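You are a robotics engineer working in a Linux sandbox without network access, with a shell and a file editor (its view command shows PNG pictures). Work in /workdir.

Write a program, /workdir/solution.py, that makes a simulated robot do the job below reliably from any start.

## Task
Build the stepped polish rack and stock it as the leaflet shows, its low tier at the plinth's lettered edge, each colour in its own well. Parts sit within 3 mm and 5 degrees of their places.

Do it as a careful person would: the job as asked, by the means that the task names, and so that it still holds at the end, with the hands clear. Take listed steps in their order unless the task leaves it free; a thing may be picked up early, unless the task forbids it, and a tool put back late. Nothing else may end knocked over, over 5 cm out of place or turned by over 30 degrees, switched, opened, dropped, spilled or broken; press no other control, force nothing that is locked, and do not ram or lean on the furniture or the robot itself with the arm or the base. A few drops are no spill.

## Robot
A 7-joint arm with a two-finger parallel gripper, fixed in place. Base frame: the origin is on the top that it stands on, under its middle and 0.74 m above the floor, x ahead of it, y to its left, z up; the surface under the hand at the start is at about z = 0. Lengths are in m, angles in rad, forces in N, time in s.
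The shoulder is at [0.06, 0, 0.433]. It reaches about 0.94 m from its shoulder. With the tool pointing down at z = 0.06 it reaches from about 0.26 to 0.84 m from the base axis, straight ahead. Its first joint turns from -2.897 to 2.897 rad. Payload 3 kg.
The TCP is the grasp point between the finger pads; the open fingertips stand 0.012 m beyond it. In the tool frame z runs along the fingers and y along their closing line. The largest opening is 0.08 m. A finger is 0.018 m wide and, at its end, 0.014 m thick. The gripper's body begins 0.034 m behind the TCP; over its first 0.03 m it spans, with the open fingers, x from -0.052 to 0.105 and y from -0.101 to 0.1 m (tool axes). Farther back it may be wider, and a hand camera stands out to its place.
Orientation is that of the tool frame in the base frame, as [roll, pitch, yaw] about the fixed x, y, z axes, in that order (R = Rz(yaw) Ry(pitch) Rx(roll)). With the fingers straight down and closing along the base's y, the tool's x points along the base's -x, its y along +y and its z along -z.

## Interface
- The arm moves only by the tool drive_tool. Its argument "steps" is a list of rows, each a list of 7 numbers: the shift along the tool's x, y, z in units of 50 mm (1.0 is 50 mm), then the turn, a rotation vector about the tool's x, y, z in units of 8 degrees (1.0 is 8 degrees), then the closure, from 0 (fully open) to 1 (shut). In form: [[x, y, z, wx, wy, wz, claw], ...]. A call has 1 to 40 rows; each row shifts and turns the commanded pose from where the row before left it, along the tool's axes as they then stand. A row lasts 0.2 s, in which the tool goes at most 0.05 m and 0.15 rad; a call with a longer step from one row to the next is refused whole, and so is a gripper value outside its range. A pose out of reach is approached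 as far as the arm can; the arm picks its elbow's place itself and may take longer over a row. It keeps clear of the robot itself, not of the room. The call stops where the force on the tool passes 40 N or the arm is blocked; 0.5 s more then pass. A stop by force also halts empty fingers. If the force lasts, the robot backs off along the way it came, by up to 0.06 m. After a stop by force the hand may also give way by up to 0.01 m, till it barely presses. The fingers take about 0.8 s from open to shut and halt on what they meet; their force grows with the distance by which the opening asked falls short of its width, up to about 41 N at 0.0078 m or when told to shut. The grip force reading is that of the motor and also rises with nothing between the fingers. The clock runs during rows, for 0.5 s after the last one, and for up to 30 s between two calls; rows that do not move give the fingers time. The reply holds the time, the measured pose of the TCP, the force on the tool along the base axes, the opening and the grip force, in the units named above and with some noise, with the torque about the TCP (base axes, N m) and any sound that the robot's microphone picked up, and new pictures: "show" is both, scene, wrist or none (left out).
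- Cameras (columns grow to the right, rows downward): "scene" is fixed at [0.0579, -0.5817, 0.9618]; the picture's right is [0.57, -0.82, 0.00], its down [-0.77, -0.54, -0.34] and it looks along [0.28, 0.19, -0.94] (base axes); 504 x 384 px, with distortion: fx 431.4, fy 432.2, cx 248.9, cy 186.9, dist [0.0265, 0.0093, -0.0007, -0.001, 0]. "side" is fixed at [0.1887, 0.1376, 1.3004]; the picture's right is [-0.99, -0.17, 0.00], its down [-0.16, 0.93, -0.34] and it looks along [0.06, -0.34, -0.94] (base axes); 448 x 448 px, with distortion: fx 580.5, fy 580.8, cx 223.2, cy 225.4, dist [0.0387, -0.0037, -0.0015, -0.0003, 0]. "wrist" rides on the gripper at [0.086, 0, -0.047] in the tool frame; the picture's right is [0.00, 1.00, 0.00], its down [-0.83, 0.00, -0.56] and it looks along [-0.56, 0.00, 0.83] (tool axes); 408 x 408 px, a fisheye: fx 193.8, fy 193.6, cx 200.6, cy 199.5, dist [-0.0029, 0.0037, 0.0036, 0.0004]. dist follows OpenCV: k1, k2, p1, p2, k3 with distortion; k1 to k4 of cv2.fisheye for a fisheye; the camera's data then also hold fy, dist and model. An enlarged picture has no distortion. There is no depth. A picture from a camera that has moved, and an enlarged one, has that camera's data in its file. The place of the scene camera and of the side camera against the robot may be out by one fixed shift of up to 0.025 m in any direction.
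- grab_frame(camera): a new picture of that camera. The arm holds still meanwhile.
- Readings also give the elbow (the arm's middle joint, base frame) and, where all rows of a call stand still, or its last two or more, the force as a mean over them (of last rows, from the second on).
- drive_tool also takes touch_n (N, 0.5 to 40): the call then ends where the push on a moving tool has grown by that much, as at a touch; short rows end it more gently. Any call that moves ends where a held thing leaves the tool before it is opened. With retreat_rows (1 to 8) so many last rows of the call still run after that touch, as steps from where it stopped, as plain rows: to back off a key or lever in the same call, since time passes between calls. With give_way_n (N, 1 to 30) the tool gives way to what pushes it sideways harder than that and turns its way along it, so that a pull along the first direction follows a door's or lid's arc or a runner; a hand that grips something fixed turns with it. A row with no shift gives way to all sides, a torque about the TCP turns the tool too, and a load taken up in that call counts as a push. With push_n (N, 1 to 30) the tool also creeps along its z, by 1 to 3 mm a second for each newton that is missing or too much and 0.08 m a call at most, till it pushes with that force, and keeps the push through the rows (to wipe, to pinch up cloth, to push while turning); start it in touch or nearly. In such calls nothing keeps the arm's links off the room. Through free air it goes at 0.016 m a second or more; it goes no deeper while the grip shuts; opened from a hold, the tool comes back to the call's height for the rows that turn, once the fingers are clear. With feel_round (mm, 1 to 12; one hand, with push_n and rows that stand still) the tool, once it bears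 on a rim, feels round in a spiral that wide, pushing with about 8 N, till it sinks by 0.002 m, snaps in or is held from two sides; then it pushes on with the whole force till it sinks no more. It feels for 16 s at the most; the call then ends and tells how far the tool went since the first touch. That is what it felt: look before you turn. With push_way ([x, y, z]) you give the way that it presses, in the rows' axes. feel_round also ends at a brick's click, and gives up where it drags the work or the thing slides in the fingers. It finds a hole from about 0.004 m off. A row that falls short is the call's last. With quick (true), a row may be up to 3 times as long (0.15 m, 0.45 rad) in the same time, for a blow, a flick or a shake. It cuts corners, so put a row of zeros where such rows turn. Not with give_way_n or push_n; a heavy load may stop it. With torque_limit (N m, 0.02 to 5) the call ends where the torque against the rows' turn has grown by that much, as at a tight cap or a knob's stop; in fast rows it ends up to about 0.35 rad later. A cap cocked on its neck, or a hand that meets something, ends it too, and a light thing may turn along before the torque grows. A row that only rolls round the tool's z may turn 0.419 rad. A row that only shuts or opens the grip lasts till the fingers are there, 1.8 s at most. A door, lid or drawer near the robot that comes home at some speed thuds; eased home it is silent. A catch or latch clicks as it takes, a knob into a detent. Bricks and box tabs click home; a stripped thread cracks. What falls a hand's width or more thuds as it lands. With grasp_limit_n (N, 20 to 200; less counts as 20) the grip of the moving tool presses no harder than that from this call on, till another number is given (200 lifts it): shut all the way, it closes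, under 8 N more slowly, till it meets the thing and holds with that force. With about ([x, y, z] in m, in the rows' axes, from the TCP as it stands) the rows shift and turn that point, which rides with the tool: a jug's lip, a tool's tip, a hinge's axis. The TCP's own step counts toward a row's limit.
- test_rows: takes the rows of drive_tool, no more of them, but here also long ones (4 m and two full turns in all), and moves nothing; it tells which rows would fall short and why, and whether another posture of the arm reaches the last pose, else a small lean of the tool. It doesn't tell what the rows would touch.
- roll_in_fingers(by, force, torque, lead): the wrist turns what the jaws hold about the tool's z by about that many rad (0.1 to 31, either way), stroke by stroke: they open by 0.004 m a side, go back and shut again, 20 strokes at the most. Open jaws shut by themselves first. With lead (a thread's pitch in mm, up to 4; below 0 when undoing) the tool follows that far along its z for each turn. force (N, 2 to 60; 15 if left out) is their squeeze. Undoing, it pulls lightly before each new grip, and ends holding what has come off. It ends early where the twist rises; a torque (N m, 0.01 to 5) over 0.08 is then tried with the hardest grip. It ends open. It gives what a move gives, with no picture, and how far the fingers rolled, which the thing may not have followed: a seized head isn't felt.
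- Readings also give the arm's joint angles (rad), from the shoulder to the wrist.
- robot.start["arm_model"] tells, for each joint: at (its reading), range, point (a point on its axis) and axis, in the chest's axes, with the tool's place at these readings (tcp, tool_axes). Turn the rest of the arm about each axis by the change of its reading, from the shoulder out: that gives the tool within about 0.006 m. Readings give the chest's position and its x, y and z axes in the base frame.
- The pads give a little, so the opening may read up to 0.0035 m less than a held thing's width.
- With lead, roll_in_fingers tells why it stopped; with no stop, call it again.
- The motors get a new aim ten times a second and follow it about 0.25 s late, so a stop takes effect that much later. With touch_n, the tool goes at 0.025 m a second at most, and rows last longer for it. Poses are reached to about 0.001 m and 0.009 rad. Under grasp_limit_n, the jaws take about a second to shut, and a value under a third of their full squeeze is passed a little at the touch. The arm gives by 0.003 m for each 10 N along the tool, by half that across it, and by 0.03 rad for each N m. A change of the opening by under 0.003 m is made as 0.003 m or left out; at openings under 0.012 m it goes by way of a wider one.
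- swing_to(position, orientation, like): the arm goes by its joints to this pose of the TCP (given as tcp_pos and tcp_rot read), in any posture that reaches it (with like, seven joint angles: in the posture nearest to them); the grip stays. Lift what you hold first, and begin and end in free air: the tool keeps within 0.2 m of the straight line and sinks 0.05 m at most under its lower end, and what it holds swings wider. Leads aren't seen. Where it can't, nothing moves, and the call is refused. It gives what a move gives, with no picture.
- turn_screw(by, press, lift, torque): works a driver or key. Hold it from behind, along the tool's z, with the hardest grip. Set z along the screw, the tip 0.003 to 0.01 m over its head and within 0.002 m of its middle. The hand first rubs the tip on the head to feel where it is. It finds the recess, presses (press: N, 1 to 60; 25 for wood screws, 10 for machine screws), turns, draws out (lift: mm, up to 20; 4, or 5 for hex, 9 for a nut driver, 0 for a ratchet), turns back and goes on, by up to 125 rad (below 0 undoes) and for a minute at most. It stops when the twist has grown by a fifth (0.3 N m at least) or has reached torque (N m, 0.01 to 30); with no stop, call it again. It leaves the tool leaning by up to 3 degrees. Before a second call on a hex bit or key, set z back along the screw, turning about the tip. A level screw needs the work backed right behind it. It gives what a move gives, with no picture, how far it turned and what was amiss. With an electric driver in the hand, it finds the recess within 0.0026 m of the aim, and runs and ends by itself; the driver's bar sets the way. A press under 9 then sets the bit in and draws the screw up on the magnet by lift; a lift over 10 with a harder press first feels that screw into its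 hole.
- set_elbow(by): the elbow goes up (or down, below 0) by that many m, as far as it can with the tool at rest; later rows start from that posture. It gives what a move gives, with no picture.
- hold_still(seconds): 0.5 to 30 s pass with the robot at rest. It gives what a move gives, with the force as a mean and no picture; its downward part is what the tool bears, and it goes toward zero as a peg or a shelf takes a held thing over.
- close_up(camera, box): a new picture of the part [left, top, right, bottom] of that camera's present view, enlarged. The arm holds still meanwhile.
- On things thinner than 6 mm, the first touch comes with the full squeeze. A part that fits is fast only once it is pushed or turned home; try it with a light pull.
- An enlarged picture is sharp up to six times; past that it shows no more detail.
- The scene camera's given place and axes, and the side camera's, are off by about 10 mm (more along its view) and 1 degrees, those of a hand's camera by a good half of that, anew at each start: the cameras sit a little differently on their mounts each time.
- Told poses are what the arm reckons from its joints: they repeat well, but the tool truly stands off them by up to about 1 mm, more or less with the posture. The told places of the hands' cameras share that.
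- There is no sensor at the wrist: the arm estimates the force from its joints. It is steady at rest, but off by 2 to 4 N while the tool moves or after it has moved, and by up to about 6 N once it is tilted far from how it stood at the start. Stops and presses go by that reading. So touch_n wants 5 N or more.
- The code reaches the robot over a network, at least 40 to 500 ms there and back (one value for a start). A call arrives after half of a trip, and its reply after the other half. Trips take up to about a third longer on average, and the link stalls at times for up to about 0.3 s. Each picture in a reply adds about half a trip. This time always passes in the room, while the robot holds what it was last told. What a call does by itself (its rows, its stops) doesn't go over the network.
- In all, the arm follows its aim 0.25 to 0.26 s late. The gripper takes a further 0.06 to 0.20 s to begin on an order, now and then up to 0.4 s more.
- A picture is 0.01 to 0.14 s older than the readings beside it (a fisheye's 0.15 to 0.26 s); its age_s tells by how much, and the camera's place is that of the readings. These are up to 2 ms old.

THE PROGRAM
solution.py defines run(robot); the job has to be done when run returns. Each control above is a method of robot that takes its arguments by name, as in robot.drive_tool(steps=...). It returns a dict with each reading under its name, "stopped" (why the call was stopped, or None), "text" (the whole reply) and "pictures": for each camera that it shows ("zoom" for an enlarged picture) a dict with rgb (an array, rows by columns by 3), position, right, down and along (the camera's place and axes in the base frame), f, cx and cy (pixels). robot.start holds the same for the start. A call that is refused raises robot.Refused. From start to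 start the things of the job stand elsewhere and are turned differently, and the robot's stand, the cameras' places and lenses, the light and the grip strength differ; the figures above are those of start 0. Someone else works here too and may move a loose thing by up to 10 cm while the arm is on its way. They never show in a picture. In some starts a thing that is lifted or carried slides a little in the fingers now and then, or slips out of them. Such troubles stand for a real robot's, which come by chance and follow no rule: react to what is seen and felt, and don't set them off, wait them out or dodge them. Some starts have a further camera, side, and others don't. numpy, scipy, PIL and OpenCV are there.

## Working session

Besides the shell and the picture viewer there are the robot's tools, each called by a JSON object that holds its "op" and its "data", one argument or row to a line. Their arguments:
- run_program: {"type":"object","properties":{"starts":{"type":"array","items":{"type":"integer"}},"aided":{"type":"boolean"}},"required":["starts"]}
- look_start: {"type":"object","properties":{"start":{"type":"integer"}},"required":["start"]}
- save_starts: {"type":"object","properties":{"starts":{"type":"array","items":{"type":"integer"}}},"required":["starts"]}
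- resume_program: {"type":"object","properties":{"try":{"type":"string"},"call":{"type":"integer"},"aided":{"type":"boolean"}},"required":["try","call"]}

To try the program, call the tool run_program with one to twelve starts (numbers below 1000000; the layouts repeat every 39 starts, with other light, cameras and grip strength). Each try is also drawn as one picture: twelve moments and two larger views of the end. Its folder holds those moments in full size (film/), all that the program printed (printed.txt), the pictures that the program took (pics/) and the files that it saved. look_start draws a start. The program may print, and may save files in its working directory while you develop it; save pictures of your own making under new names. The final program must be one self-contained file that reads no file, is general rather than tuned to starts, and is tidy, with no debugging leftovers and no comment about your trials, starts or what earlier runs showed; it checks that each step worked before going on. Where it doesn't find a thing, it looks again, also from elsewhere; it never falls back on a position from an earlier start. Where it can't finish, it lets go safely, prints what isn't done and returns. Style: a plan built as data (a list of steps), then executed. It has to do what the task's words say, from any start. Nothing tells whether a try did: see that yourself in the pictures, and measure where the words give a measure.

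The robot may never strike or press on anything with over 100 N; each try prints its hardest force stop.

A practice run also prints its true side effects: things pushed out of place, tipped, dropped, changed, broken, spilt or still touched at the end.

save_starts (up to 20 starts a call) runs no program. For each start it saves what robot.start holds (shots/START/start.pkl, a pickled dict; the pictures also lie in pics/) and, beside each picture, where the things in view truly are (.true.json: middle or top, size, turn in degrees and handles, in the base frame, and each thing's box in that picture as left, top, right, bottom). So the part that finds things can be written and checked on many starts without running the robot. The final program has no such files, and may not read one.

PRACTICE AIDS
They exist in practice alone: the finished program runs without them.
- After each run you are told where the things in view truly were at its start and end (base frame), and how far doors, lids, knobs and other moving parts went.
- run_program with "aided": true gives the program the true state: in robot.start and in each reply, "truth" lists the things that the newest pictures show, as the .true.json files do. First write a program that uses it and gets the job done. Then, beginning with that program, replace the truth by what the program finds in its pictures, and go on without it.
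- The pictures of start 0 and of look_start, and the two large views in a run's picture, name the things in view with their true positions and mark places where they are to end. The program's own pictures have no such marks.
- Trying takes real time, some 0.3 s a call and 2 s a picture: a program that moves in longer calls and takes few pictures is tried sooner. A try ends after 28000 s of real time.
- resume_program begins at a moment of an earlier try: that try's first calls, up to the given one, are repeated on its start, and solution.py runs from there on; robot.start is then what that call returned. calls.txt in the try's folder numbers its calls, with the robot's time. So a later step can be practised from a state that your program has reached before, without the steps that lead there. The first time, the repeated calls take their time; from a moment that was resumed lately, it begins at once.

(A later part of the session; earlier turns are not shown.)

```bash
cd /workdir; cat src/i_routes.py src/j_scout.py
```

```text
# ---------------------------------------------------------------- choosing grasps, routes and viewpoints

SLACK = 4.5 * MM


@dataclass(eq=False)
class Leg:
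    """One end of a transfer: the part's pose there, the tool's way out as shifts, and the joints at its end."""
    pose: np.ndarray
    way: list
    cost: float
    joints: np.ndarray = None


@dataclass(eq=False)
class Transfer:
    part: Body
    grasp: Grasp
    take: Leg
    put: Leg

    @property
    def cost(self):
        return self.grasp.cost + self.take.cost + self.put.cost


def along(way, pose):
    return [shift(*step) @ pose for step in way]


def backed_off(tool, distance=0.032):
    """The tool drawn back as steeply as the plane of its pads allows."""
    return shift(*distance * unit(EZ - tool[2, 1] * tool[:3, 1])) @ tool


def legs(kind, grasp, poses, ways, room, slack=0.0):
    """The legs that the hand has room for if it may stay high by slack, the cheapest first."""
    bare, laden = hand(grasp.opening), hand(grasp.width, (inverse(grasp.pose), kind.shape.solids))
    found = []
    for pose in poses:
        tool = pose @ grasp.pose
        if tool[2, 2] > -0.45 or carry(tool, fingertips(grasp.opening))[:, 2].min() < kind.shape.underside(pose) - 0.5 * MM:
            continue
        at_part = crowding(min(room.hand_gap(bare, shift(z=slack) @ tool), room.hand_gap(bare, backed_off(tool))), 0.012)
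        for extra, way in ways if at_part < math.inf else []:
            route = along(way, tool)
            passed = between(route[1], route[-1], 0.02)
            cost = extra + max(at_part, crowding(min(room.hand_gap(laden, p) for p in passed) + MM, 0.008))
            found.append(Leg(pose, way, float(cost)))
            if cost <= extra + at_part:
                break
    return sorted((leg for leg in found if leg.cost < math.inf), key=lambda leg: leg.cost)


def best_leg(options, grasp, room, near, limit=math.inf):
    """The leg that is cheapest, and under a limit, once the arm's posture counts too; or None."""
    best = None
    for leg in options:
        if leg.cost >= limit:
            break
        cost, joints = room.posture(along(leg.way, leg.pose @ grasp.pose), near)
        if leg.cost + cost < limit:
            best, limit = Leg(leg.pose, leg.way, leg.cost + cost, joints), leg.cost + cost - 0.1
    return best


def ways_out(kind, place):
    """Straight up, or up a little and then away from the robot or towards it; each with its cost."""
    up, outward = (kind.depth + 0.008) * EZ, unit((place - SHOULDER) * (1, 1, 0))
    return [(cost, [0 * up, up, up + rise * EZ + out * outward]) for cost, rise, out in
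            ((0, 0.04, 0), (0.5, 0.04, 0.04), (1, 0.03, 0.08), (1, 0.04, -0.05))]


def ways_in(step, seat):
    """From the seat up to where the part waits: inward of its mates, so that the camera sees them."""
    kind = step.kind
    inward = -np.sign(np.mean([point[0] for _, point, _ in step.mates]))
    hover = seat[:3, :3] @ (np.array(kind.hover) * (inward, 1, 1)) + kind.depth * EZ
    return [(0, [0 * EZ, hover[2] * EZ, hover]), (1, [0 * EZ, (kind.depth + 0.012) * EZ])]


def best_transfer(bench, kind, parts, targets, put_ways, joints, rough):
    """The cheapest way to bring one of the parts to one of the target poses, or None."""
    targets = [target @ twin for target in targets for twin in kind.twins]
    rooms = {part: bench.room(part) for part in parts}
    best, limit = None, math.inf
    for grasp, part in itertools.product(sorted(kind.grasps, key=lambda grasp: grasp.cost), parts):
        if grasp.cost < limit and (rough or not grasp.rough):
            room = rooms[part]
            takes = legs(kind, grasp, [part.pose @ twin for twin in kind.twins], ways_out(kind, part.place), room)
            puts = legs(kind, grasp, targets, put_ways, room, SLACK * (kind is RAILS)) if takes else []
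            take = best_leg(takes, grasp, room, joints, limit - grasp.cost - puts[0].cost) if puts else None
            put = best_leg(puts, grasp, room, take.joints, limit - grasp.cost - take.cost) if take else None
            if put:
                best = Transfer(part, grasp, take, put)
                limit = best.cost - 0.1
    return best


def rises(room, solids, pose, joints):
    """The pose and ever higher ones to which the tool can go straight up; each with the joints there."""
    found = [(pose, joints)]
    near = min(room.gap_along(joints[None], solids), 0.01)
    for height in (0.025, 0.05, 0.08, 0.12, 0.17, 0.23):
        passed = follow(found[-1][1], between(found[-1][0], shift(z=height) @ pose, 0.02))
        if passed is None or room.gap_along(passed, solids) < near - MM:
            break
        found.append((shift(z=height) @ pose, passed[-1]))
    return found


def swept(first, last):
    return np.linspace(first, last, 2 + int(np.abs(last - first).max() / 0.04))


def roominess(room, solids, pose):
    return min(room.hand_gap(solids, pose), solids.underside(pose) - 2 * TRAY_FLOOR)


def passable(room, solids, passed, margins):
    """Whether the hand keeps these margins in the postures passed, and the arm half as much."""
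    return ((room.arm_gaps(passed) > margins / 2).all()
            and all(roominess(room, solids, pose) > margin for pose, margin in zip(forward(passed)[0], margins)))


def detour(room, solids, first, last, ample):
    """Postures that lead from first to last round all obstacles, found by growing a random tree from each; or None."""
    ends = np.array([first, last])
    spare = np.array([min(roominess(room, solids, forward(end)[0][0]), 2 * room.arm_gaps(end)[0]) - MM for end in ends])

    def free(one, other):
        passed = swept(one, other)
        margins = (spare + 0.02 * np.abs(passed[:, None] - ends).max(2)).min(1)
        return passable(room, solids, passed, np.minimum(margins, ample))

    def nearest(tree, joints):
        return min(tree, key=lambda path: np.abs(path[-1] - joints) @ (2, 2, 1, 2, 1, 1, 0.5))

    random, trees = np.random.default_rng(0), [[[first]], [[last]]]
    for count in range(600):
        wish = first + (last - first) * random.uniform(0, 1, 7) + random.normal(0, 0.3, 7) - (0, 0.3, 0, 0.15, 0, 0, 0)
        path = nearest(trees[count % 2], wish)
        step = path[-1] + (wish - path[-1]) * min(1, random.uniform(0.1, 0.7) / np.abs(wish - path[-1]).max())
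        step = np.clip(step, JOINT_RANGE[:, 0] + 0.05, JOINT_RANGE[:, 1] - 0.05)
        if free(path[-1], step):
            trees[count % 2].append(path + [step])
            other = nearest(trees[1 - count % 2], step)
            if free(step, other[-1]):
                stops = (path + [step] + other[::-1])[::-1 if count % 2 else 1]
                kept = [0]
                while kept[-1] < len(stops) - 1:
                    kept.append(next(k for k in range(len(stops) - 1, kept[-1], -1) if free(stops[kept[-1]], stops[k])))
                return [stops[k] for k in kept[1:]]
    return None


def passage(room, solids, start, start_joints, end, end_joints):
    """The lowest roomy passage between two poses: the pose to climb to, the postures to swing to, and the pose
    at the last of these."""
    climbs, descents = rises(room, solids, start, start_joints), rises(room, solids, end, end_joints)
    pairs = sorted(itertools.product(range(len(climbs)), range(len(descents))), key=lambda pair: pair[0] ** 2 + pair[1] ** 2)
    for ample in (0.026, 0.014, 0.005):
        for (here, first), (there, last) in ((climbs[i], descents[j]) for i, j in pairs):
            passed = swept(first, last)
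            if passable(room, solids, passed, np.full(len(passed), ample)):
                return here, [last], there
        (here, first), (there, last) = climbs[:3][-1], descents[:3][-1]
        stops = detour(room, solids, first, last, ample)
        if stops:
            return here, stops, there
    raise Hindrance("there is no clear way for the arm")


def viewpoint(room, solids, target, eyes, screens, near):
    """The best tool pose and joints from which the camera, at one of the eyes (cost, place), sees the target; or None."""
    options = []
    for (extra, eye), azimuth, pitch in itertools.product(eyes, range(0, 360, 20), (0, 20, -20)):
        tool = leaning((0, 0, 0), azimuth, pitch)
        tool[:3, 3] = eye - carry(tool, MOUNT[:3, 3])
        sight = unit(carry(inverse(tool @ MOUNT), target))
        if sight[2] > 0.75 and sight[1] < 0.2 and not any(
                hidden(carry(inverse(b.pose), [target]), carry(inverse(b.pose), eye), b.shape.screens, MM)[0] for b in screens):
            options.append((extra + 4 * (1 - sight[2]) + (pitch / 40) ** 2 + crowding(room.hand_gap(solids, tool) - 0.01), tool))
    best, least = None, math.inf
    for cost, tool in sorted(options, key=lambda option: option[0]):
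        if cost >= least:
            break
        strained, joints = room.posture([tool], near)
        if cost + strained < least:
            best, least = (tool, joints), cost + strained
    return best


# ---------------------------------------------------------------- getting about and looking round

def lettering(plinth, sign, view):
    """How much more upright strokes show in the middle of one of the plinth's long faces than beside it."""
    xs, zs = np.arange(-0.04, 0.04, 0.2 * MM), np.arange(0.005, 0.0145, 0.5 * MM)
    points = carry(plinth.pose, np.stack(np.meshgrid(xs, [sign * PLINTH_Y], zs), -1)[0])
    face = np.log(view.colours(view.pixels(points)).mean(2) + 8)
    strokes = (ndimage.gaussian_filter(face, (1.5, 2)) - ndimage.gaussian_filter(face, (10, 2))) ** 2
    seen = view.sees(points.reshape(-1, 3)).reshape(face.shape).all(1)
    middle, beside = seen & (np.abs(xs) < 0.012), seen & (np.abs(xs) > 0.022)
    return math.sqrt(strokes[middle].mean() / strokes[beside].mean()) if min(middle.sum(), beside.sum()) > 40 else None


class Scout:
    """Takes the hand and its camera about the work place, and keeps the bench's picture of it true."""

    def __init__(self, robot):
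        self.arm, self.bench = Arm(robot), Bench()
        self.bench.ground.append(self.arm.pose[:3, 3])
        self.grasp = None

    def solids(self):
        loads = [(inverse(self.grasp.pose), self.bench.held.shape.solids)] if self.bench.held else []
        return hand(self.arm.opening, *loads)

    def look(self, points=(), field=0.07):
        """Pictures of the surroundings, in which a held part counts as a screen."""
        views = self.arm.look(points, field)
        for view in views if self.bench.held else []:
            view.screens.append((view.tool @ inverse(self.grasp.pose), self.bench.held.shape.solids, -2 * MM))
        return views

    def travel(self, pose, joints):
        arm = self.arm
        try:
            here, stops, there = passage(self.bench.room(), self.solids(), arm.goal, arm.joints, pose, joints)
            arm.move(here)
            for stop in stops[:-1]:
                arm.swing(stop)
            arm.swing(stops[-1], there)
            arm.move(pose, stride=0.015)
        except Hindrance:
            self.bench.balks.append(pose)
            raise

    def overlook(self, place):
        """Takes the camera high over a place and looks down."""
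        azimuth, radius = math.atan2(*(place - SHOULDER)[1::-1]), np.linalg.norm((place - SHOULDER)[:2])
        spot = SHOULDER * (1, 1, 0) + np.clip(radius, 0.33, 0.6) * heading(azimuth) + 0.32 * EZ
        pose = aim(spot, azimuth + math.pi, 20 * DEG)
        joints = self.bench.room().posture([pose], self.arm.joints)[1]
        if joints is None:
            return []
        self.travel(pose, joints)
        return self.look()

    def peer(self, target, eyes, points=(), field=0.07, screens=()):
        """Looks at a target from the best of the eyes (cost, place) that the camera can get to."""
        for _ in range(3):
            spot = viewpoint(self.bench.room(), self.solids(), target, eyes, screens, self.arm.joints)
            if spot is None:
                break
            try:
                self.travel(*spot)
                return self.look(points, field)
            except Hindrance as hindrance:
                print(f"another viewpoint is needed: {hindrance}")
        return []

    def circle_round(self, place, height, count, points=(), field=0.07):
        """Looks at a place from that many sides, from about that height or more."""
        views = []
        for azimuth in np.arange(count) * 2 * math.pi / count + math.atan2(*(place - SHOULDER)[1::-1]) + math.pi / 2:
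            eyes = [(12 * up + abs(swerve) + 20 * (0.08 - out), place * (1, 1, 0) + out * heading(azimuth + swerve) + (height + up) * EZ)
                    for up in (0, 0.05, 0.11) for swerve in (0, 0.6, -0.6) for out in (0.08, 0.04)]
            views += self.peer(place, eyes, points, field)
        return views

    # ---- the first look round

    def survey(self):
        bench, views, visited = self.bench, [], []
        place = bench.ground[0]
        while place is not None:
            visited.append(place)
            for view in self.overlook(place):
                views.append(view)
                bench.loose = [b for b in bench.loose if b.shape in (PLINTH, TIER)]
                bench.add_landmarks(view)
                bench.calibrate(views, self.arm.mount, (12, 12, 8, 6, 4, 3, 2, 1.5, 1))
                bench.discover(views, np.mean(visited, 0), 0.62)
                bench.ground += [b.place for b in bench.bodies if b.shape in (PLINTH, TIER)]
            place = self.next_outlook(visited)
        if not bench.all_of(PLINTH):
            raise Absence("the plinth is not to be seen")
        return views

    def next_outlook(self, visited):
        def remoteness(place):
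            return min(np.linalg.norm((place - other)[:2]) for other in visited)

        places = [b.place for b in self.bench.bodies if b.shape is not LEAFLET]
        for group in ([PLINTH], [TIER, SIDE], [RAIL, BOTTLE]):
            known = [b.place for b in self.bench.bodies if b.shape in group]
            if known and remoteness(np.median(known, 0)) > 0.12 and len(visited) < 6:
                self.bench.ground.append(np.median(known, 0))
                return np.median(known, 0)
        if self.bench.missing():
            fan = [SHOULDER * (1, 1, 0) + radius * heading(azimuth * DEG) for radius in (0.33, 0.5) for azimuth in range(-105, 106, 15)]
            fan = [p for p in fan if remoteness(p) > 0.15 and min(np.linalg.norm((p - q)[:2]) for q in places + visited[:1]) < 0.2]
            return min(fan, key=remoteness, default=None) if len(visited) < 9 else None
        return None

    def find_front(self, views):
        """Turns the plinth's axes so that its lettered face is the front."""
        bench = self.bench
        plinth = bench.all_of(PLINTH)[0]
        marks = {}
        for sign in (-1, 1):
            face = carry(plinth.pose, (0, sign * PLINTH_Y, PLINTH_TOP / 2))
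            eyes = [(cost + abs(x) * 5, carry(plinth.pose, (x, sign * (PLINTH_Y + out), up))) for x in (0, -0.06, 0.06)
                    for cost, out, up in ((0, 0.09, 0.17), (0.3, 0.11, 0.22), (0.6, 0.06, 0.16), (1.2, 0.06, 0.21), (2, 0.04, 0.16))]
            near = self.peer(face, eyes, [face], 0.09, [b for b in bench.bodies if b is not plinth])
            if near:
                views += near
                bench.calibrate(views, self.arm.mount, (6, 4, 3, 2, 1.5, 1, 0.7))
                marks[sign] = lettering(plinth, sign, views[-1])
        say("lettering", marks, plinth.support, "missing", [(s.name, c) for s, c in bench.missing()])
        votes = sum(sign * math.log(mark / 1.8) for sign, mark in marks.items() if mark)
        if abs(votes) < 0.2 or plinth.support < 0.5:
            bench.loose = []
            raise Trouble("the plinth's lettering cannot be made out")
        if votes > 0:
            plinth.pose = plinth.pose @ turn(EZ * math.pi)
        bench.loose = [b for b in bench.loose if b.shape in (PLINTH, TIER)]
        bench.discover(views, plinth.place, 0.62)
        bench.loose.remove(plinth)
        bench.built["plinth"] = plinth
        bench.ground += [point for b in bench.bodies if b.shape is not LEAFLET for point in carry(b.pose, b.shape.corners)]

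    # ---- finding things again

    def search_rack(self):
        bench = self.bench
        views = self.circle_round(bench.built["plinth"].place, 0.38, 3)
        bench.find_rack(views)
        if bench.rack_lost:
            raise Absence("the rack is not to be seen")
        bench.review(views)

    def search(self, step):
        """Looks for a step's part round its last place, however it may lie there, and then everywhere."""
        bench, sort = self.bench, step.sort
        place = bench.last_seen.get(sort, bench.built["plinth"].place) * (1, 1, 0.5)
        top = max([0.12] + [carry(b.pose, b.shape.corners)[:, 2].max() for b in bench.built.values()])
        views = self.circle_round(place, top + 0.14, 3)
        if np.linalg.norm((place - bench.built["plinth"].place)[:2]) < 0.2:
            bench.find_rack(views)
            if self.note_seated(step, views):
                return
        bench.review(views)
        bench.discover(views, place, 0.3, sure=0.6)
        if sort in bench.missing():
            self.examine(bench.rummage(views, place, 0.13, sort), views)
        if sort in bench.missing():
            known = np.array([b.place for b in bench.bodies + bench.vacated if b.shape is not LEAFLET])
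            for spot in (known[known[:, 1].argmin()], bench.built["plinth"].place, known[known[:, 1].argmax()]):
                views += self.overlook(spot)
            bench.review(views)
            bench.discover(views, place, 0.62)
        if sort in bench.missing():
            self.examine(bench.rummage(views, place, 0.3, sort), views)
        if sort in bench.missing():
            raise Absence("the part is not to be seen")

    def examine(self, guesses, views):
        """Takes a closer look at the likeliest guesses, and admits the first that stands it."""
        bench = self.bench
        for _ in range(2):
            say("   guesses", [(np.round(b.place * 1000), round(b.support, 2), round(b.evidence)) for b in guesses[:6]])
            if not guesses or guesses[0].support < 0.35:
                return
            place, shape = guesses[0].place, guesses[0].shape
            alike = [b for b in guesses if np.linalg.norm(b.place - place) < 0.04]
            guesses = [b for b in guesses if b not in alike]
            bench.fixtures.append(alike[0])
            try:
                near = self.circle_round(place, place[2] + 0.16, 2, [place], 2.2 * np.abs(shape.corners - shape.middle).max())
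            finally:
                bench.fixtures.remove(alike[0])
            for body in alike[:8]:
                fit([upright(body, 4, 8)], views + near, bench.bodies, (4, 2.5, 1.5, 1, 0.7))
                judge(body, near, bench.bodies + [body])
                body.views = tuple(near)
            best = max(alike[:8], key=lambda body: body.support * body.evidence / (body.evidence + 40))
            say("   examined", best.place * 1000, best.pose[2, :3], "%.2f %.0f" % (best.support, best.evidence))
            bench.admit(best, views + near, 0.45)
            if best in bench.loose:
                return

    def inspect(self):
        """Looks the rack over from its front, and strikes off the rails and bottles that are not in their seats."""
        bench, views = self.bench, []
        rack = bench.built["plinth"].pose
        for x in (-0.05, 0.05):
            eyes = [(cost, carry(rack, (x, y, z))) for cost, y, z in ((0, -0.13, 0.27), (0.5, -0.09, 0.29), (1.5, -0.03, 0.31), (3, 0.05, 0.33))]
            views += self.peer(carry(rack, (0, 0, 0.1)), eyes, [carry(rack, (x, 0, 0.11))], 0.15)
        bench.find_rack(views)
        for step in PLAN:
            if step.kind in (RAILS, BOTTLES) and not self.note_seated(step, views):
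                place = bench.built[step.name].place
                if not self.note_seated(step, self.circle_round(place, place[2] + 0.19, 2, [place], 0.16)):
                    bench.lose(bench.built[step.name])

    def note_seated(self, step, views):
        """Counts a step as done if the views show its part in its seat."""
        part = None if self.bench.rack_lost else self.bench.seated(step, views)
        if part:
            self.bench.built[step.name] = part
        return part is not None
```

```bash
cd /workdir; cat src/k_job.py; cat dev/wrap.py dev/devsol.py dev/build.py dev/res.py dev/show.py dev/st.py; cat dev/t11.py
```

```text
# ---------------------------------------------------------------- the job

TOUCH = 7
ATTEMPTS, ROUNDS = 6, 2
PECKS = [(0, 0), (0, 0), (0.7, 0), (-0.7, 0), (0, 0.7), (0, -0.7)]
SLIPS = ([(drop, 0, twist) for twist in (0, -4, 4, -8, 8, -13, 13) for drop in (0, 3, 7, 12, 18, 24)]
         + [(0, stray, 0) for stray in (-6, 6, -12, 12)])
SETTING_DOWN = [(0, [0 * EZ, 0.025 * EZ, 0.045 * EZ])]


class Job(Scout):
    """Carries out the steps of the plan."""

    def __init__(self, robot):
        super().__init__(robot)
        self.step = self.taken = None

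    # ---- handling one part

    def take(self, kind, transfer):
        arm, bench, part, grasp = self.arm, self.bench, transfer.part, transfer.grasp
        part.pose = transfer.take.pose
        arm.set_fingers(grasp.opening)
        self.travel(along(transfer.take.way, part.pose @ grasp.pose)[-1], transfer.take.joints)
        views = arm.look(carry(part.pose, kind.marks), 0.08)
        if not bench.confirm(part, views):
            raise Trouble("the part is not where it was")
        if bench.review(views[:1], part):
            bench.discover(views, part.place, 0.25, sure=0.6)
        route = along(transfer.take.way, part.pose @ grasp.pose)
        if bench.room(part).hand_gap(hand(grasp.opening), route[0]) < -MM:
            raise Trouble("the part has shifted")
        arm.move(backed_off(route[0]))
        if not (arm.drive(backed_off(route[0], 0.007), stride=0.005, touch_n=TOUCH) and arm.drive(route[0], stride=0.002, touch_n=TOUCH)):
            arm.move(backed_off(arm.pose, MM))
        if gap(arm.goal, route[0])[0] > 0.0045:
            bench.balks.append(route[0])
            raise Trouble("the fingers met something")
        arm.set_fingers(0)
        if not max(grasp.width - 0.006, 0.0007) < arm.opening < grasp.width + 0.003:
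            bench.balks.append(route[0])
            arm.set_fingers(grasp.opening)
            raise Trouble("the fingers did not close on the part")
        bench.pick_up(part)
        self.taken = grasp.pose @ shift(*offset(route[0], arm.goal)[:3] * (1, 0, 1))
        self.grasp, arm.holding = replace(grasp, pose=self.taken), arm.opening
        arm.move(route[1], stride=0.006)
        arm.move(route[2])

    def measure_grip(self, kind, points=()):
        """Finds how the part sits in the fingers, however it has slid; gives the views, which also cover the points.
        The pads centre the part, so what it seems to lie off their middle goes into the camera's calibration."""
        arm, bench, part = self.arm, self.bench, self.bench.held
        views = arm.look([*carry(arm.pose @ inverse(self.grasp.pose), kind.marks), *points])
        tool = views[0].tool

        def slip_of(pose):
            return offset(np.eye(4), inverse(tool) @ pose @ self.taken)

        def fitted(pose, reaches):
            body = Body(part.shape.close, tool @ nudge(slip_of(pose) * (1, 0, 1, 0, 1, 0)) @ inverse(self.taken))
            fit([Freedom([body], tool, spread((2, 0.7, 2.5), kind.play))], views, bench.bodies, reaches)
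            return body

        best, merit = None, -1.0
        for drop, stray, twist in SLIPS:
            doubt = 0.004 * drop + 0.015 * abs(stray) + (0.2 + 0.005 * abs(twist)) / kind.play[1] * bool(twist)
            if 0.9 - doubt > merit:
                slipped = backed_off(tool, -drop * MM) @ shift(stray * MM) @ turn(EY * twist * DEG)
                body = fitted(slipped @ inverse(self.grasp.pose), (4, 2.5, 1.5, 1))
                best, merit = max((best, merit), (body, body.support - doubt), key=lambda pair: pair[1])
        body = fitted(best.pose, (2.5, 1.5, 1, 0.7))
        aside = slip_of(body.pose)[1]
        arm.mount.pose = shift(x=-aside * (body.support > 0.7)) @ arm.mount.pose
        part.pose, part.support = shift(*-aside * tool[:3, 1]) @ body.pose, body.support
        self.grasp.pose = inverse(part.pose) @ tool
        return views

    def lower(self, goal, clearance):
        """Brings the tool over a goal and down till the part touches, or the hand nearly does;
        tells how far short of the goal it stays."""
        arm, room, bare = self.arm, self.bench.room(), hand(self.arm.opening)
        over = shift(z=clearance) @ goal
        arm.move(shift(z=max(0, arm.goal[2, 3] - over[2, 3])) @ over, over, stride=0.008)
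        ends = [shift(z=z) @ goal for z in np.arange(-0.006, clearance, 0.5 * MM)]
        arm.drive(next((end for end in ends if room.hand_gap(bare, end) > 0.7 * MM), over), stride=0.003, touch_n=TOUCH)
        return arm.pose[2, 3] - goal[2, 3]

    def let_go(self):
        """Opens the fingers and draws them back; the part counts as lost till it is seen again."""
        self.arm.set_fingers(self.grasp.opening)
        self.give_up_part(lingers=True)
        self.arm.move(backed_off(self.arm.goal), stride=0.01)

    def give_up_part(self, lingers):
        bench = self.bench
        bench.held.pose = self.arm.pose @ inverse(self.grasp.pose)
        bench.lose(bench.held, lingers)
        bench.held = None

    def set_down(self, kind, leg):
        part = self.bench.held
        self.travel(along(leg.way, leg.pose @ self.grasp.pose)[-1], leg.joints)
        self.measure_grip(kind)
        self.lower(leg.pose @ self.grasp.pose, 0.02 if part.shape.holder else 0.012)
        self.let_go()
        self.bench.loose.append(Body(part.shape, leg.pose, part.colour, astray=leg.pose[2, 2] < 0.9))

    def insert(self, step, leg):
        arm, bench, kind, part = self.arm, self.bench, step.kind, self.bench.held
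        twin = inverse(bench.seat(step)) @ leg.pose
        self.travel(along(leg.way, leg.pose @ self.grasp.pose)[-1], leg.joints)
        for peck in PECKS:
            mouths = [carry(bench.built[host].pose, point) + kind.depth * EZ for host, point, _ in step.mates]
            bench.measure_rack(self.measure_grip(kind, mouths), step.hosts, [part])
            if bench.rack_lost:
                raise Trouble("the rack is not where it was")
            goal = bench.seat(step) @ shift(*np.array(peck) * MM) @ twin @ self.grasp.pose
            if self.lower(goal, kind.depth + 0.005) < kind.depth / 2:
                break
            arm.move(shift(z=0.006) @ arm.goal, stride=0.004)
        else:
            self.grasp.rough = True
            raise Trouble("the part does not go in")
        self.let_go()
        arm.move(shift(z=0.02) @ arm.goal)
        aslant = shift(*-0.03 * bench.built["plinth"].pose[:3, 1]) @ arm.goal
        passed = follow(arm.joints, between(arm.goal, aslant, 0.01))
        if kind is RAILS and passed is not None and bench.room().gap_along(passed, self.solids()) > 0.008:
            arm.move(aslant)
        views = arm.look(carry(part.pose, kind.marks) if kind is RAILS else ())
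        bench.measure_rack(views, step.hosts, [part])
        if not self.note_seated(step, views):
            raise Trouble("the part does not sit right")

    # ---- working through the plan

    def resting_places(self, kind, part):
        """Poses in which a part can be set down, the better group first."""
        spots = [b.pose for b in self.bench.vacated if b.shape is kind.shape or (b.shape is TIER and kind is BOTTLES)]
        upright_ones = [spot @ end for spot in spots for end in (spins(2) if kind is TIERS else spins(1))]
        on_end = [TIER.lowered(spot @ spin @ turn(EY * angle * DEG), spot[2, 3])
                  for spot in spots for spin in spins(4) for angle in (90, -90) if kind is TIERS and abs(part.pose[2, 0]) < 0.9]
        others = [b for b in self.bench.bodies if b is not part]
        return [[pose for pose in poses if not overlap(Body(kind.shape, pose), others)] for poses in (upright_ones, on_end)]

    def go_on_with_held(self, step):
        """Fits the part that is still in the hand, or else sets it down."""
        bench, kind = self.bench, step.kind
        seat, room = bench.seat(step), bench.room()
        choices = [([] if self.grasp.rough else [seat], ways_in(step, seat))]
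        for poses, ways in choices + [(poses, SETTING_DOWN) for poses in self.resting_places(kind, bench.held)]:
            options = legs(kind, self.grasp, [pose @ twin for pose in poses for twin in kind.twins], ways, room, SLACK)
            leg = best_leg(options, self.grasp, room, self.arm.joints)
            if leg:
                return self.set_down(kind, leg) if ways is SETTING_DOWN else self.insert(step, leg)
        raise Trouble("there is no place for the part")

    def attempt(self, step):
        """Brings the step's part a stage further: into the rack, or to where it can be taken better."""
        arm, bench, kind = self.arm, self.bench, step.kind
        if not bench.built:
            self.find_front(self.survey())
        if bench.rack_lost:
            self.search_rack()
        if bench.held:
            return self.go_on_with_held(step)
        if step.sort in bench.missing():
            return self.search(step)
        parts = [b for b in bench.loose if (b.shape, b.colour) == step.sort]
        parts = [b for b in parts if b.astray] or parts
        seat = bench.seat(step)
        direct = best_transfer(bench, kind, parts, [seat], ways_in(step, seat), arm.joints, rough=False)
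        if direct:
            self.take(kind, direct)
            return self.insert(step, direct.put)
        for places in self.resting_places(kind, parts[0]):
            relay = best_transfer(bench, kind, parts, places, SETTING_DOWN, arm.joints, rough=True)
            if relay:
                self.take(kind, relay)
                return self.set_down(kind, relay.put)
        raise Trouble("there is no way to take the part")

    def recover(self):
        """Takes the hand back from where it met trouble, and notes a part that it has lost."""
        try:
            self.arm.drive(backed_off(self.arm.goal, 0.03), stride=0.01, touch_n=2 * TOUCH)
        except Trouble as trouble:
            print(trouble)
        if self.bench.held and self.arm.holding is None:
            self.give_up_part(lingers=False)

    def persist(self, name, action, done):
        """Repeats an action till its aim is reached or it has met too much trouble."""
        troubles = 0
        for _ in range(3 * ATTEMPTS):
            if done() or troubles >= ATTEMPTS:
                break
            try:
                action()
            except Trouble as trouble:
                print(f"{name}: {trouble}")
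                troubles += trouble.weight
                self.recover()

    def empty_hand(self):
        """Sets a held part down on a resting place, or else lowers it till it touches and lets go."""
        arm = self.arm
        self.grasp.rough = True
        try:
            self.go_on_with_held(self.step)
        except Trouble:
            if arm.holding is None:
                raise
            arm.drive(shift(z=-self.solids().underside(arm.goal)) @ arm.goal, stride=0.005, touch_n=TOUCH)
            self.let_go()

    def perform(self, step):
        self.step = step
        self.persist(step.name, lambda: self.attempt(step), lambda: step.name in self.bench.built)
        self.persist(step.name, self.empty_hand, lambda: not self.bench.held)

    def withdraw(self):
        """Lifts the hand well clear of everything."""
        arm = self.arm
        arm.drive(rises(self.bench.room(), self.solids(), arm.goal, arm.joints)[:4][-1][0])

    def left_to_do(self):
        return [step for step in PLAN if step.name not in self.bench.built]


def run(robot):
    job = Job(robot)
    for _ in range(ROUNDS):
        for step in job.left_to_do():
            if all(name in job.bench.built for name in step.needs):
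                job.perform(step)
        if not job.left_to_do():
            looks = []
            job.persist("last look", lambda: looks.append(job.inspect()), lambda: looks)
        if not job.left_to_do():
            break
    job.withdraw()
    print("Not done: " + ", ".join(step.name for step in job.left_to_do()) if job.left_to_do() else "The rack is built and stocked.")
"""dev only: logging around the built program"""
import sys,time,traceback,pickle,os; sys.path.insert(0,'/workdir/dev')
import builtins,numpy as np,cv2,re
def pack(b): return (b.shape.name,b.colour,b.pose.copy())
def make(S,after=None):
    log=open('log.txt','w')
    def say(*a): print(*a,file=log,flush=True)
    np.set_printoptions(precision=2,suppress=True,linewidth=220)
    def both(*a): say('PRINT',*a); print(*a)
    S.print=both; S.say=say
    CALLS=[]
    class R:
        def __init__(s,r): s._r=r; s.start=r.start; s.Refused=r.Refused; s.n=0; s.truth=None; s.clock=0; s.last=r.start
        def __getattr__(s,name):
            def call(**kw):
                s.n+=1
                try: r=getattr(s._r,name)(**kw)
                except s.Refused as e: s.n-=1; say('   #%d %s REFUSED %s from %s to %s'%(s.n,name,str(e)[:200],list(s.last['joint angles']),np.round(kw.get('like',[]),3).tolist())); raise
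                if 'tcp_pos' in r: CALLS.append((s.n,name,{k:r[k] for k in ('clock','tcp_pos','tcp_rot','force','joint angles','gripper_width','stopped')}))
                if 'truth' in r: s.truth=r['truth']
                s.clock=r.get('clock',s.clock)
                if 'tcp_pos' in r: s.last=r
                if name=='swing_to' and np.abs(np.array(r['joint angles'])-kw['like'])[[1,3,4,5,6]].max()>.12: say('   #%d swing ended off by'%s.n,np.array(r['joint angles'])-kw['like'])
                for p in r.get('pictures',{}).values(): p['n']=s.n
                snd=re.findall(r'(?im)^.*(?:sound|heard|click|thud).*$',r.get('text',''))
                if r.get('stopped') or snd: say('   #%d %s t=%.0f F=%s w=%s %s %s'%(s.n,name,s.clock,r.get('force'),r.get('gripper_width'),(r.get('stopped') or '')[:80]+' at %s'%r.get('tcp_pos'),snd))
                return r
            return call
    init=S.View.__init__
    def vinit(self,picture,*a,**k): init(self,picture,*a,**k); self.n=picture.get('n',0)
    S.View.__init__=vinit
    fit=S.fit; FITS=[]
    def lfit(freedoms,views,scene=(),reaches=(4,2.5,1.5,1,0.7),mount=None):
        who=sys._getframe(1).f_code.co_name
        before=[pack(b) for f in freedoms for b in f.bodies]
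        fit(freedoms,views,scene,reaches,mount)
        if who in('settle','add_landmarks') or (who=='fitted' and reaches[-1]>1): return
        say('   fit %s #%d:'%(who,views[-1].n),' | '.join('%s %s %s'%(f.bodies[0].shape.name,np.round(f.moved*1000,1),' '.join('%.2f'%b.support for b in f.bodies)) for f in freedoms[:1 if mount else 9]),('mount %s'%(S.offset(np.eye(4),mount.pose)*1000)) if mount else '')
        FITS.append(dict(who=who,views=[(v.n,v.pose,v.tool,v.screens,v.mount.pose) for v in views],before=before,after=[pack(b) for f in freedoms for b in f.bodies],scene=[pack(b) for b in scene]))
    S.fit=lfit
    def around(cls,name,f,post=None):
        if not hasattr(cls,name): return
        g=getattr(cls,name)
        def h(self,*a,**k):
            f and f(self,*a,**k); r=g(self,*a,**k); post and post(self,r,*a,**k); return r
        setattr(cls,name,h)
    def ontake(job,kind,tr):
        g=tr.grasp.pose; say('  take #%d t=%.0f'%(job.arm.robot.n,job.arm.robot.clock),tr.part.shape.name,tr.part.colour,tr.part.place*1000,'w %.0f'%(tr.grasp.width*1000),'tool z',g[:3,2],'at',g[:3,3]*1000,'cost %.1f %.1f'%(tr.take.cost,tr.put.cost),tr.take.joints)
    def onattempt(job,step):
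        b=job.bench; say('STEP',step.name,'#%d t=%.0f'%(job.arm.robot.n,job.arm.robot.clock))
        pickle.dump(dict(loose=[pack(x)+(x.astray,) for x in b.loose],built={k:pack(x) for k,x in b.built.items()},white=b.white,ground=b.ground,mount=job.arm.mount.pose,vacated=[pack(x) for x in b.vacated],fixtures=[pack(x) for x in b.fixtures],goal=job.arm.goal,claw=job.arm.claw,last_seen={(k[0].name,k[1]):v for k,v in b.last_seen.items()}),open('state_%04d.pkl'%job.arm.robot.n,'wb'))
    def aftergrip(job,r,*a,**k):
        first=getattr(job,'_g0',None)
        say('   grip slid',S.offset(first,job.grasp.pose)*1000,'w %.1f'%(job.arm.opening*1000),'sup %.2f'%job.bench.held.support)
    def ontook(job,r,kind,tr): job._g0=tr.grasp.pose.copy(); say('   took w %.1f F %s'%(job.arm.opening*1000,job.arm.robot.last.get('gripper_force')))
    around(S.Job,'take',ontake,ontook); around(S.Job,'attempt',onattempt); around(S.Job,'measure_grip',None,aftergrip)
    around(S.Job,'lower',None,lambda job,r,*a,**k:say('   lowered: short %.1f'%(r*1000),job.arm.robot.last.get('force')))
    def run(robot):
        t=time.time(); r=R(robot)
        try: (after or S.run)(r)
        except BaseException: say(traceback.format_exc()); print('EXC',traceback.format_exc()[-200:])
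        pickle.dump(FITS,open('fits.pkl','wb'))
        import resource; pickle.dump(CALLS,open('calls.pkl','wb')); say('real %.0f s, cpu %.0f, rss %.0f MB, clock %.0f, calls %d'%(time.time()-t,time.process_time(),resource.getrusage(0).ru_maxrss/1e3,r.clock,r.n))
    return run,say
def load():
    import build,types
    S=types.ModuleType('_sol'); sys.modules['_sol']=S
    src=build.source(); open('program.py','w').write(src); exec(compile(src,'program.py','exec'),S.__dict__); return S
def restore(S,robot,path):
    """a Job in the state saved at the beginning of an attempt"""
    d=pickle.load(open(path,'rb')); SH={s.name:s for s in (S.PLINTH,S.SIDE,S.TIER,S.RAIL,S.BOTTLE,S.LEAFLET,S.SIDE.holder,S.RAIL.holder)}; SH['holder']=S.SIDE.holder
    B=lambda t:S.Body(SH[t[0]],t[2],t[1],astray=len(t)>3 and t[3])
    job=S.Job(robot); b=job.bench
    b.loose=[B(t) for t in d['loose']]; b.built={k:B(t) for k,t in d['built'].items()}; b.vacated=[B(t) for t in d['vacated']]; b.fixtures=[B(t) for t in d['fixtures']]
    b.white,b.ground=d['white'],d['ground']; b.last_seen={(SH[k[0]],k[1]):v for k,v in d['last_seen'].items()}
    job.arm.mount.pose,job.arm.goal,job.arm.claw=d['mount'],d['goal'],d['claw']
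    return job
import sys; sys.path.insert(0,'/workdir/dev')
import wrap
def run(robot):
    S=wrap.load(); wrap.make(S)[0](robot)
import glob,sys,types
def source(upto='z'):
    return ''.join(open(f).read() for f in sorted(glob.glob('/workdir/src/*.py')) if f.split('/')[-1][0]<=upto)
def load(upto='z'):
    import os,linecache
    src=source(upto); name='/tmp/_sol_%d.py'%os.getpid(); open(name,'w').write(src)
    S=types.ModuleType('_sol'); sys.modules['_sol']=S; exec(compile(src,name,'exec'),S.__dict__); return S
if __name__=='__main__':
    open('/workdir/solution.py','w').write(source())
"""writes a solution.py that goes on from a saved state: res.py RUN N [number of steps]"""
import sys
run,n=sys.argv[1],int(sys.argv[2]); k=int(sys.argv[3]) if len(sys.argv)>3 else 99
open('/workdir/solution.py','w').write(f'''import sys; sys.path.insert(0,'/workdir/dev')
import wrap
def run(robot):
    S=wrap.load()
    def go(r):
        job=wrap.restore(S,r,'/workdir/runs/{run}/state_{n:04d}.pkl')
        for step in [s for s in S.PLAN if s.name not in job.bench.built][:{k}]: job.perform(step)
    wrap.make(S,go)[0](robot)
''')
"""show.py run callnumber[:which] ... : overlay of the last fit that ended with that call"""
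from lab import *
import pickle
SH={s.name:s for s in (PLINTH,SIDE,TIER,RAIL,BOTTLE,LEAFLET,SIDE.holder,RAIL.holder)}
def bodies(l): return [Body(SH[n],p.copy(),c) for n,c,p in l]
_cache={}
def pics(run):
    """call number -> picture file"""
    if run not in _cache:
        fs=[f for f in sorted(glob.glob(f'/workdir/runs/{run}/pics/*.png'),key=lambda f:int(f.split('/')[-1].split('_')[0])) if not f.split('/')[-1].startswith('000_')]
        calls=[l.split() for l in open(f'/workdir/runs/{run}/calls.txt')]
        ns=[int(c[0]) for c in calls if c[3] in('grab_frame','close_up')]
        ns=ns[len(ns)-len(fs):]; first=int(os.environ.get('FIRST',0))
        _cache[run]={n-first:f for n,f in zip(ns,fs)}
    return _cache[run]
def restore(run,F):
    V=[]
    for n,pose,tool,hnd,mp in F['views']:
        v=View(loadpic(pics(run)[n]),.08,Body(None,mp.copy())); v.sag=inverse(v.told)@pose@inverse(mp); v.screens=hnd; v.n=n; V.append(v)
    return V
def fits(run): return pickle.load(open(f'/workdir/runs/{run}/fits.pkl','rb'))
if __name__=='__main__':
    run=sys.argv[1]; ims=[]
    for a in sys.argv[3:]:
        if a[0]=='p':
            ims.append(cv2.resize(cv2.imread(pics(run)[int(a[1:])]),None,fx=2,fy=2,interpolation=cv2.INTER_CUBIC)); continue
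        n,_,who=a.partition(':')
        F=[f for f in fits(run) if f['views'][-1][0]==int(n) and f['who'].startswith(who)][-1]
        B=bodies(F['after']); 
        for v in restore(run,F)[-int(os.environ.get("LAST",4)):]: ims.append(draw(v,B,bodies(F['scene'])))
    mont(ims,'/workdir/view/a.png',int(sys.argv[2]),min(1,1650/816/int(sys.argv[2])))
from lab import *
import pickle,wrap as W,_sol
class Stub:
    Refused=Exception
    start=dict(tcp_pos=[.4,0,.3],tcp_rot=[3.14,0,3.14],gripper_width=.08,stopped=None,**{'joint angles':[0,0,0,2.5,0,.6,0]})
def state(run,n): return W.restore(_sol,Stub(),f'/workdir/runs/{run}/state_{n:04d}.pkl')
from lab import *
import time
def bench_for(s):
    B=Bench(); T=true_bodies(s); pl=[b for b in T if b.shape is PLINTH][0]
    B.built['plinth']=pl; B.loose=[b for b in T if b is not pl]
    cols=iter("red orange yellow green teal blue purple pink black".split())
    for b in B.loose:
        if b.shape is BOTTLE: b.colour=next(cols)
    rot=s in (10,21,28,30)
    r=[b for b in T if b.shape is RAIL]; far=max(r,key=lambda b:b.place[0])
    B.loose.append(Body(LEAFLET,(level(.49,.21,.004,-45*DEG) if rot else level(.505,far.place[1]+.08,.004,-90*DEG))@LEAFLET.rests[0]))
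    d=unit((pl.place-SHOULDER)*(1,1,0)); pl.pose=shift(*d*float(os.environ.get('PUSH',0))*MM)@pl.pose
    B.ground+=[p for b in T for p in carry(b.pose,b.shape.corners)]
    return B
class Fake(Job):
    def __init__(j,B,verbose):
        j.bench=B; j.out=[]; j.verbose=verbose; j.moved=[]; j.grasp=None
        class A: pass
        j.arm=A(); j.arm.joints=np.array([-.3,-.3,0,2.68,0,.76,0]); j.arm.goal=forward(j.arm.joints)[0][0]; j.arm.opening=.08; j.arm.holding=None
    def go(j,pose,joints):
        room,so=j.bench.room(),j.solids()
        try: r=passage(room,so,j.arm.goal,j.arm.joints,pose,joints)
        except Hindrance: j.bench.balks.append(pose); j.out.append('HIND'); raise
        first=[q for p,q in rises(room,so,j.arm.goal,j.arm.joints) if gap(p,r[0])[0]<1e-6][0]; st=[first]+r[1]; c=room.gap_along(np.vstack([swept(a,b) for a,b in zip(st,st[1:])]),so)
        j.arm.goal,j.arm.joints=pose,joints
        return '%d%s'%(c*1000,'p'*(len(r[1])-1)),c
    def take(j,kind,tr):
        j.arm.opening=tr.grasp.opening; j.c1=j.go(along(tr.take.way,tr.take.pose@tr.grasp.pose)[-1],tr.take.joints); j.tr=tr
        j.bench.pick_up(tr.part); j.grasp=replace(tr.grasp); j.arm.opening=tr.grasp.width
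    def put(j,leg,name):
        tr=j.tr; g=tr.grasp; c2=j.go(along(leg.way,leg.pose@g.pose)[-1],leg.joints)
        hg=[j.bench.room().hand_gap(hand(g.opening),l.pose@g.pose)*1000 for l in (tr.take,leg)]
        if j.verbose or tr.cost>5 or min(hg)<2 or min(j.c1[1],c2[1])<.010 or name[0]=='R':
            j.out.append('%s:%.1f+%.1f+%.1f/w%d,%d°/%d,%d/%s,%s'%(name,g.cost,tr.take.cost,tr.put.cost,g.width*1000,round(math.degrees(math.acos(min(1,-g.pose[2,2])))),*hg,j.c1[0],c2[0]))
        p=j.bench.held; j.bench.held=None; p.pose=leg.pose; return p
    def set_down(j,kind,leg): p=j.put(leg,'R'); j.bench.loose.append(p); p.astray=leg.pose[2,2]<.9
    def insert(j,step,leg): j.bench.built[step.name]=j.put(leg,step.name[:3] if step.kind is not RAILS else 'r'+step.name[12])
def simulate(s,verbose=False,B=None,steps=PLAN):
    B=B or bench_for(s); t0=time.time(); j=Fake(B,verbose); j.search=lambda sort:None
    for step in steps:
        parts=[b for b in B.loose if (b.shape,b.colour)==step.sort]
        if not parts: continue
        try:
            for _ in range(6):
                try: j.attempt(step)
                except Hindrance: pass
                if step.name in B.built: break
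            else: raise Trouble
        except Trouble:
            j.out.append(step.name+':FAIL'); p=B.held or parts[0]; B.held=None; p.pose=B.seat(step); B.loose=[b for b in B.loose if b is not p]; B.built[step.name]=p
    print(s,'%.0fs'%(time.time()-t0),' '.join(j.out),flush=True)
if __name__=='__main__':
    for s in map(int,sys.argv[1:]): simulate(s,verbose=len(sys.argv)<3)
```

```bash
cd /workdir; cat dev/lab.py dev/lg.sh dev/calls.py dev/ed.py; ls runs | tail -30; ls shots | tr '\n' ' '; ls shots/24 shots/24/pics
```

```text
import sys; sys.path.insert(0,'/workdir/dev')
import build,os; build.load(os.environ.get('UPTO','z'))
from _sol import *; import _sol; _sol.say=print if os.environ.get("SAY") else (lambda *a:None)
from util import loadpic,glob,save,truth; from mont import mont
np.set_printoptions(precision=2,suppress=True,linewidth=200)
def views_of(run,mount,opening=.08):
    fs=[f for f in sorted(glob.glob(f'/workdir/runs/{run}/pics/*.png')) if '000_' not in f]
    return [View(loadpic(f),opening,mount) for f in fs]
def true_bodies(s):
    out=[]
    for t in truth(s):
        sh={'rack plinth':PLINTH,'stepped side':SIDE,'rack tier':TIER,'guard rail':RAIL,'gel polish':BOTTLE}[t['name']]
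        if t['tilt']>20: continue
        out.append(Body(sh,level(*t['centre'][:2],t['foot_top_z'][0],t['yaw']*DEG)))
    return out
def draw(v,bodies,scene,k=2):
    im=cv2.resize(v.rgb,None,fx=k,fy=k,interpolation=cv2.INTER_CUBIC)
    for b in bodies:
        e=trace(v,b,scene,1*MM)
        if e is None: continue
        for a,m,c,s in zip(e['at'],e['miss'],e['clear'],e['scale']):
            ok=c>0.15 and abs(m)<max(.0003,.5/s)
            cv2.circle(im,tuple(int(x) for x in ((a+.5)*k-.5)*16),14,(0,255,0) if ok else (255,0,255),-1,cv2.LINE_AA,4)
    return im[:,:,::-1]
#!/bin/bash
grep -v -E "^   fit |the force on the tool changed|^   review" /workdir/runs/$1/log.txt | cut -c1-${2:-160}
import pickle,sys,numpy as np
np.set_printoptions(precision=3,suppress=True,linewidth=220)
for n,name,r in pickle.load(open(f'/workdir/runs/{sys.argv[1]}/calls.pkl','rb')):
    if int(sys.argv[2])<=n<=int(sys.argv[3]) and name not in('hold_still',): print(n,name[:5],'t%.0f'%r['clock'],np.array(r['tcp_pos'])*1000,np.array(r['tcp_rot']).round(2),np.array(r['joint angles']).round(2),np.array(r['force']),'w%.1f'%(r['gripper_width']*1000),(r['stopped'] or '')[:60])
def sub(path,old,new,count=1):
    path='/workdir/src/'+path+'.py'; s=open(path).read()
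    assert s.count(old)>=1,('missing',path,old[:60]); assert count!=1 or s.count(old)==1,('many',old[:60])
    open(path,'w').write(s.replace(old,new))
005_start0
006_start0
007_start39
008_start10
008_start12
008_start16
008_start2
008_start30
008_start9
009_start0
010_start0
011_start0
012_start0
013_start0
014_start0
015_start0
016_start10
016_start29
016_start6
017_start10
018_start21
019_start6
020_start1
020_start21
020_start24
020_start3
020_start45
020_start9
021_start24
021_start63
0 1 10 11 12 13 14 15 16 17 18 19 2 20 21 22 23 24 25 26 27 28 29 3 30 31 32 33 34 35 36 37 38 39 4 5 6 7 8 9 shots/24:
pics
start.pkl

shots/24/pics:
000_scene.json
000_scene.png
000_scene.true.json
000_side.json
000_side.png
000_side.true.json
000_wrist.json
000_wrist.png
000_wrist.true.json
```

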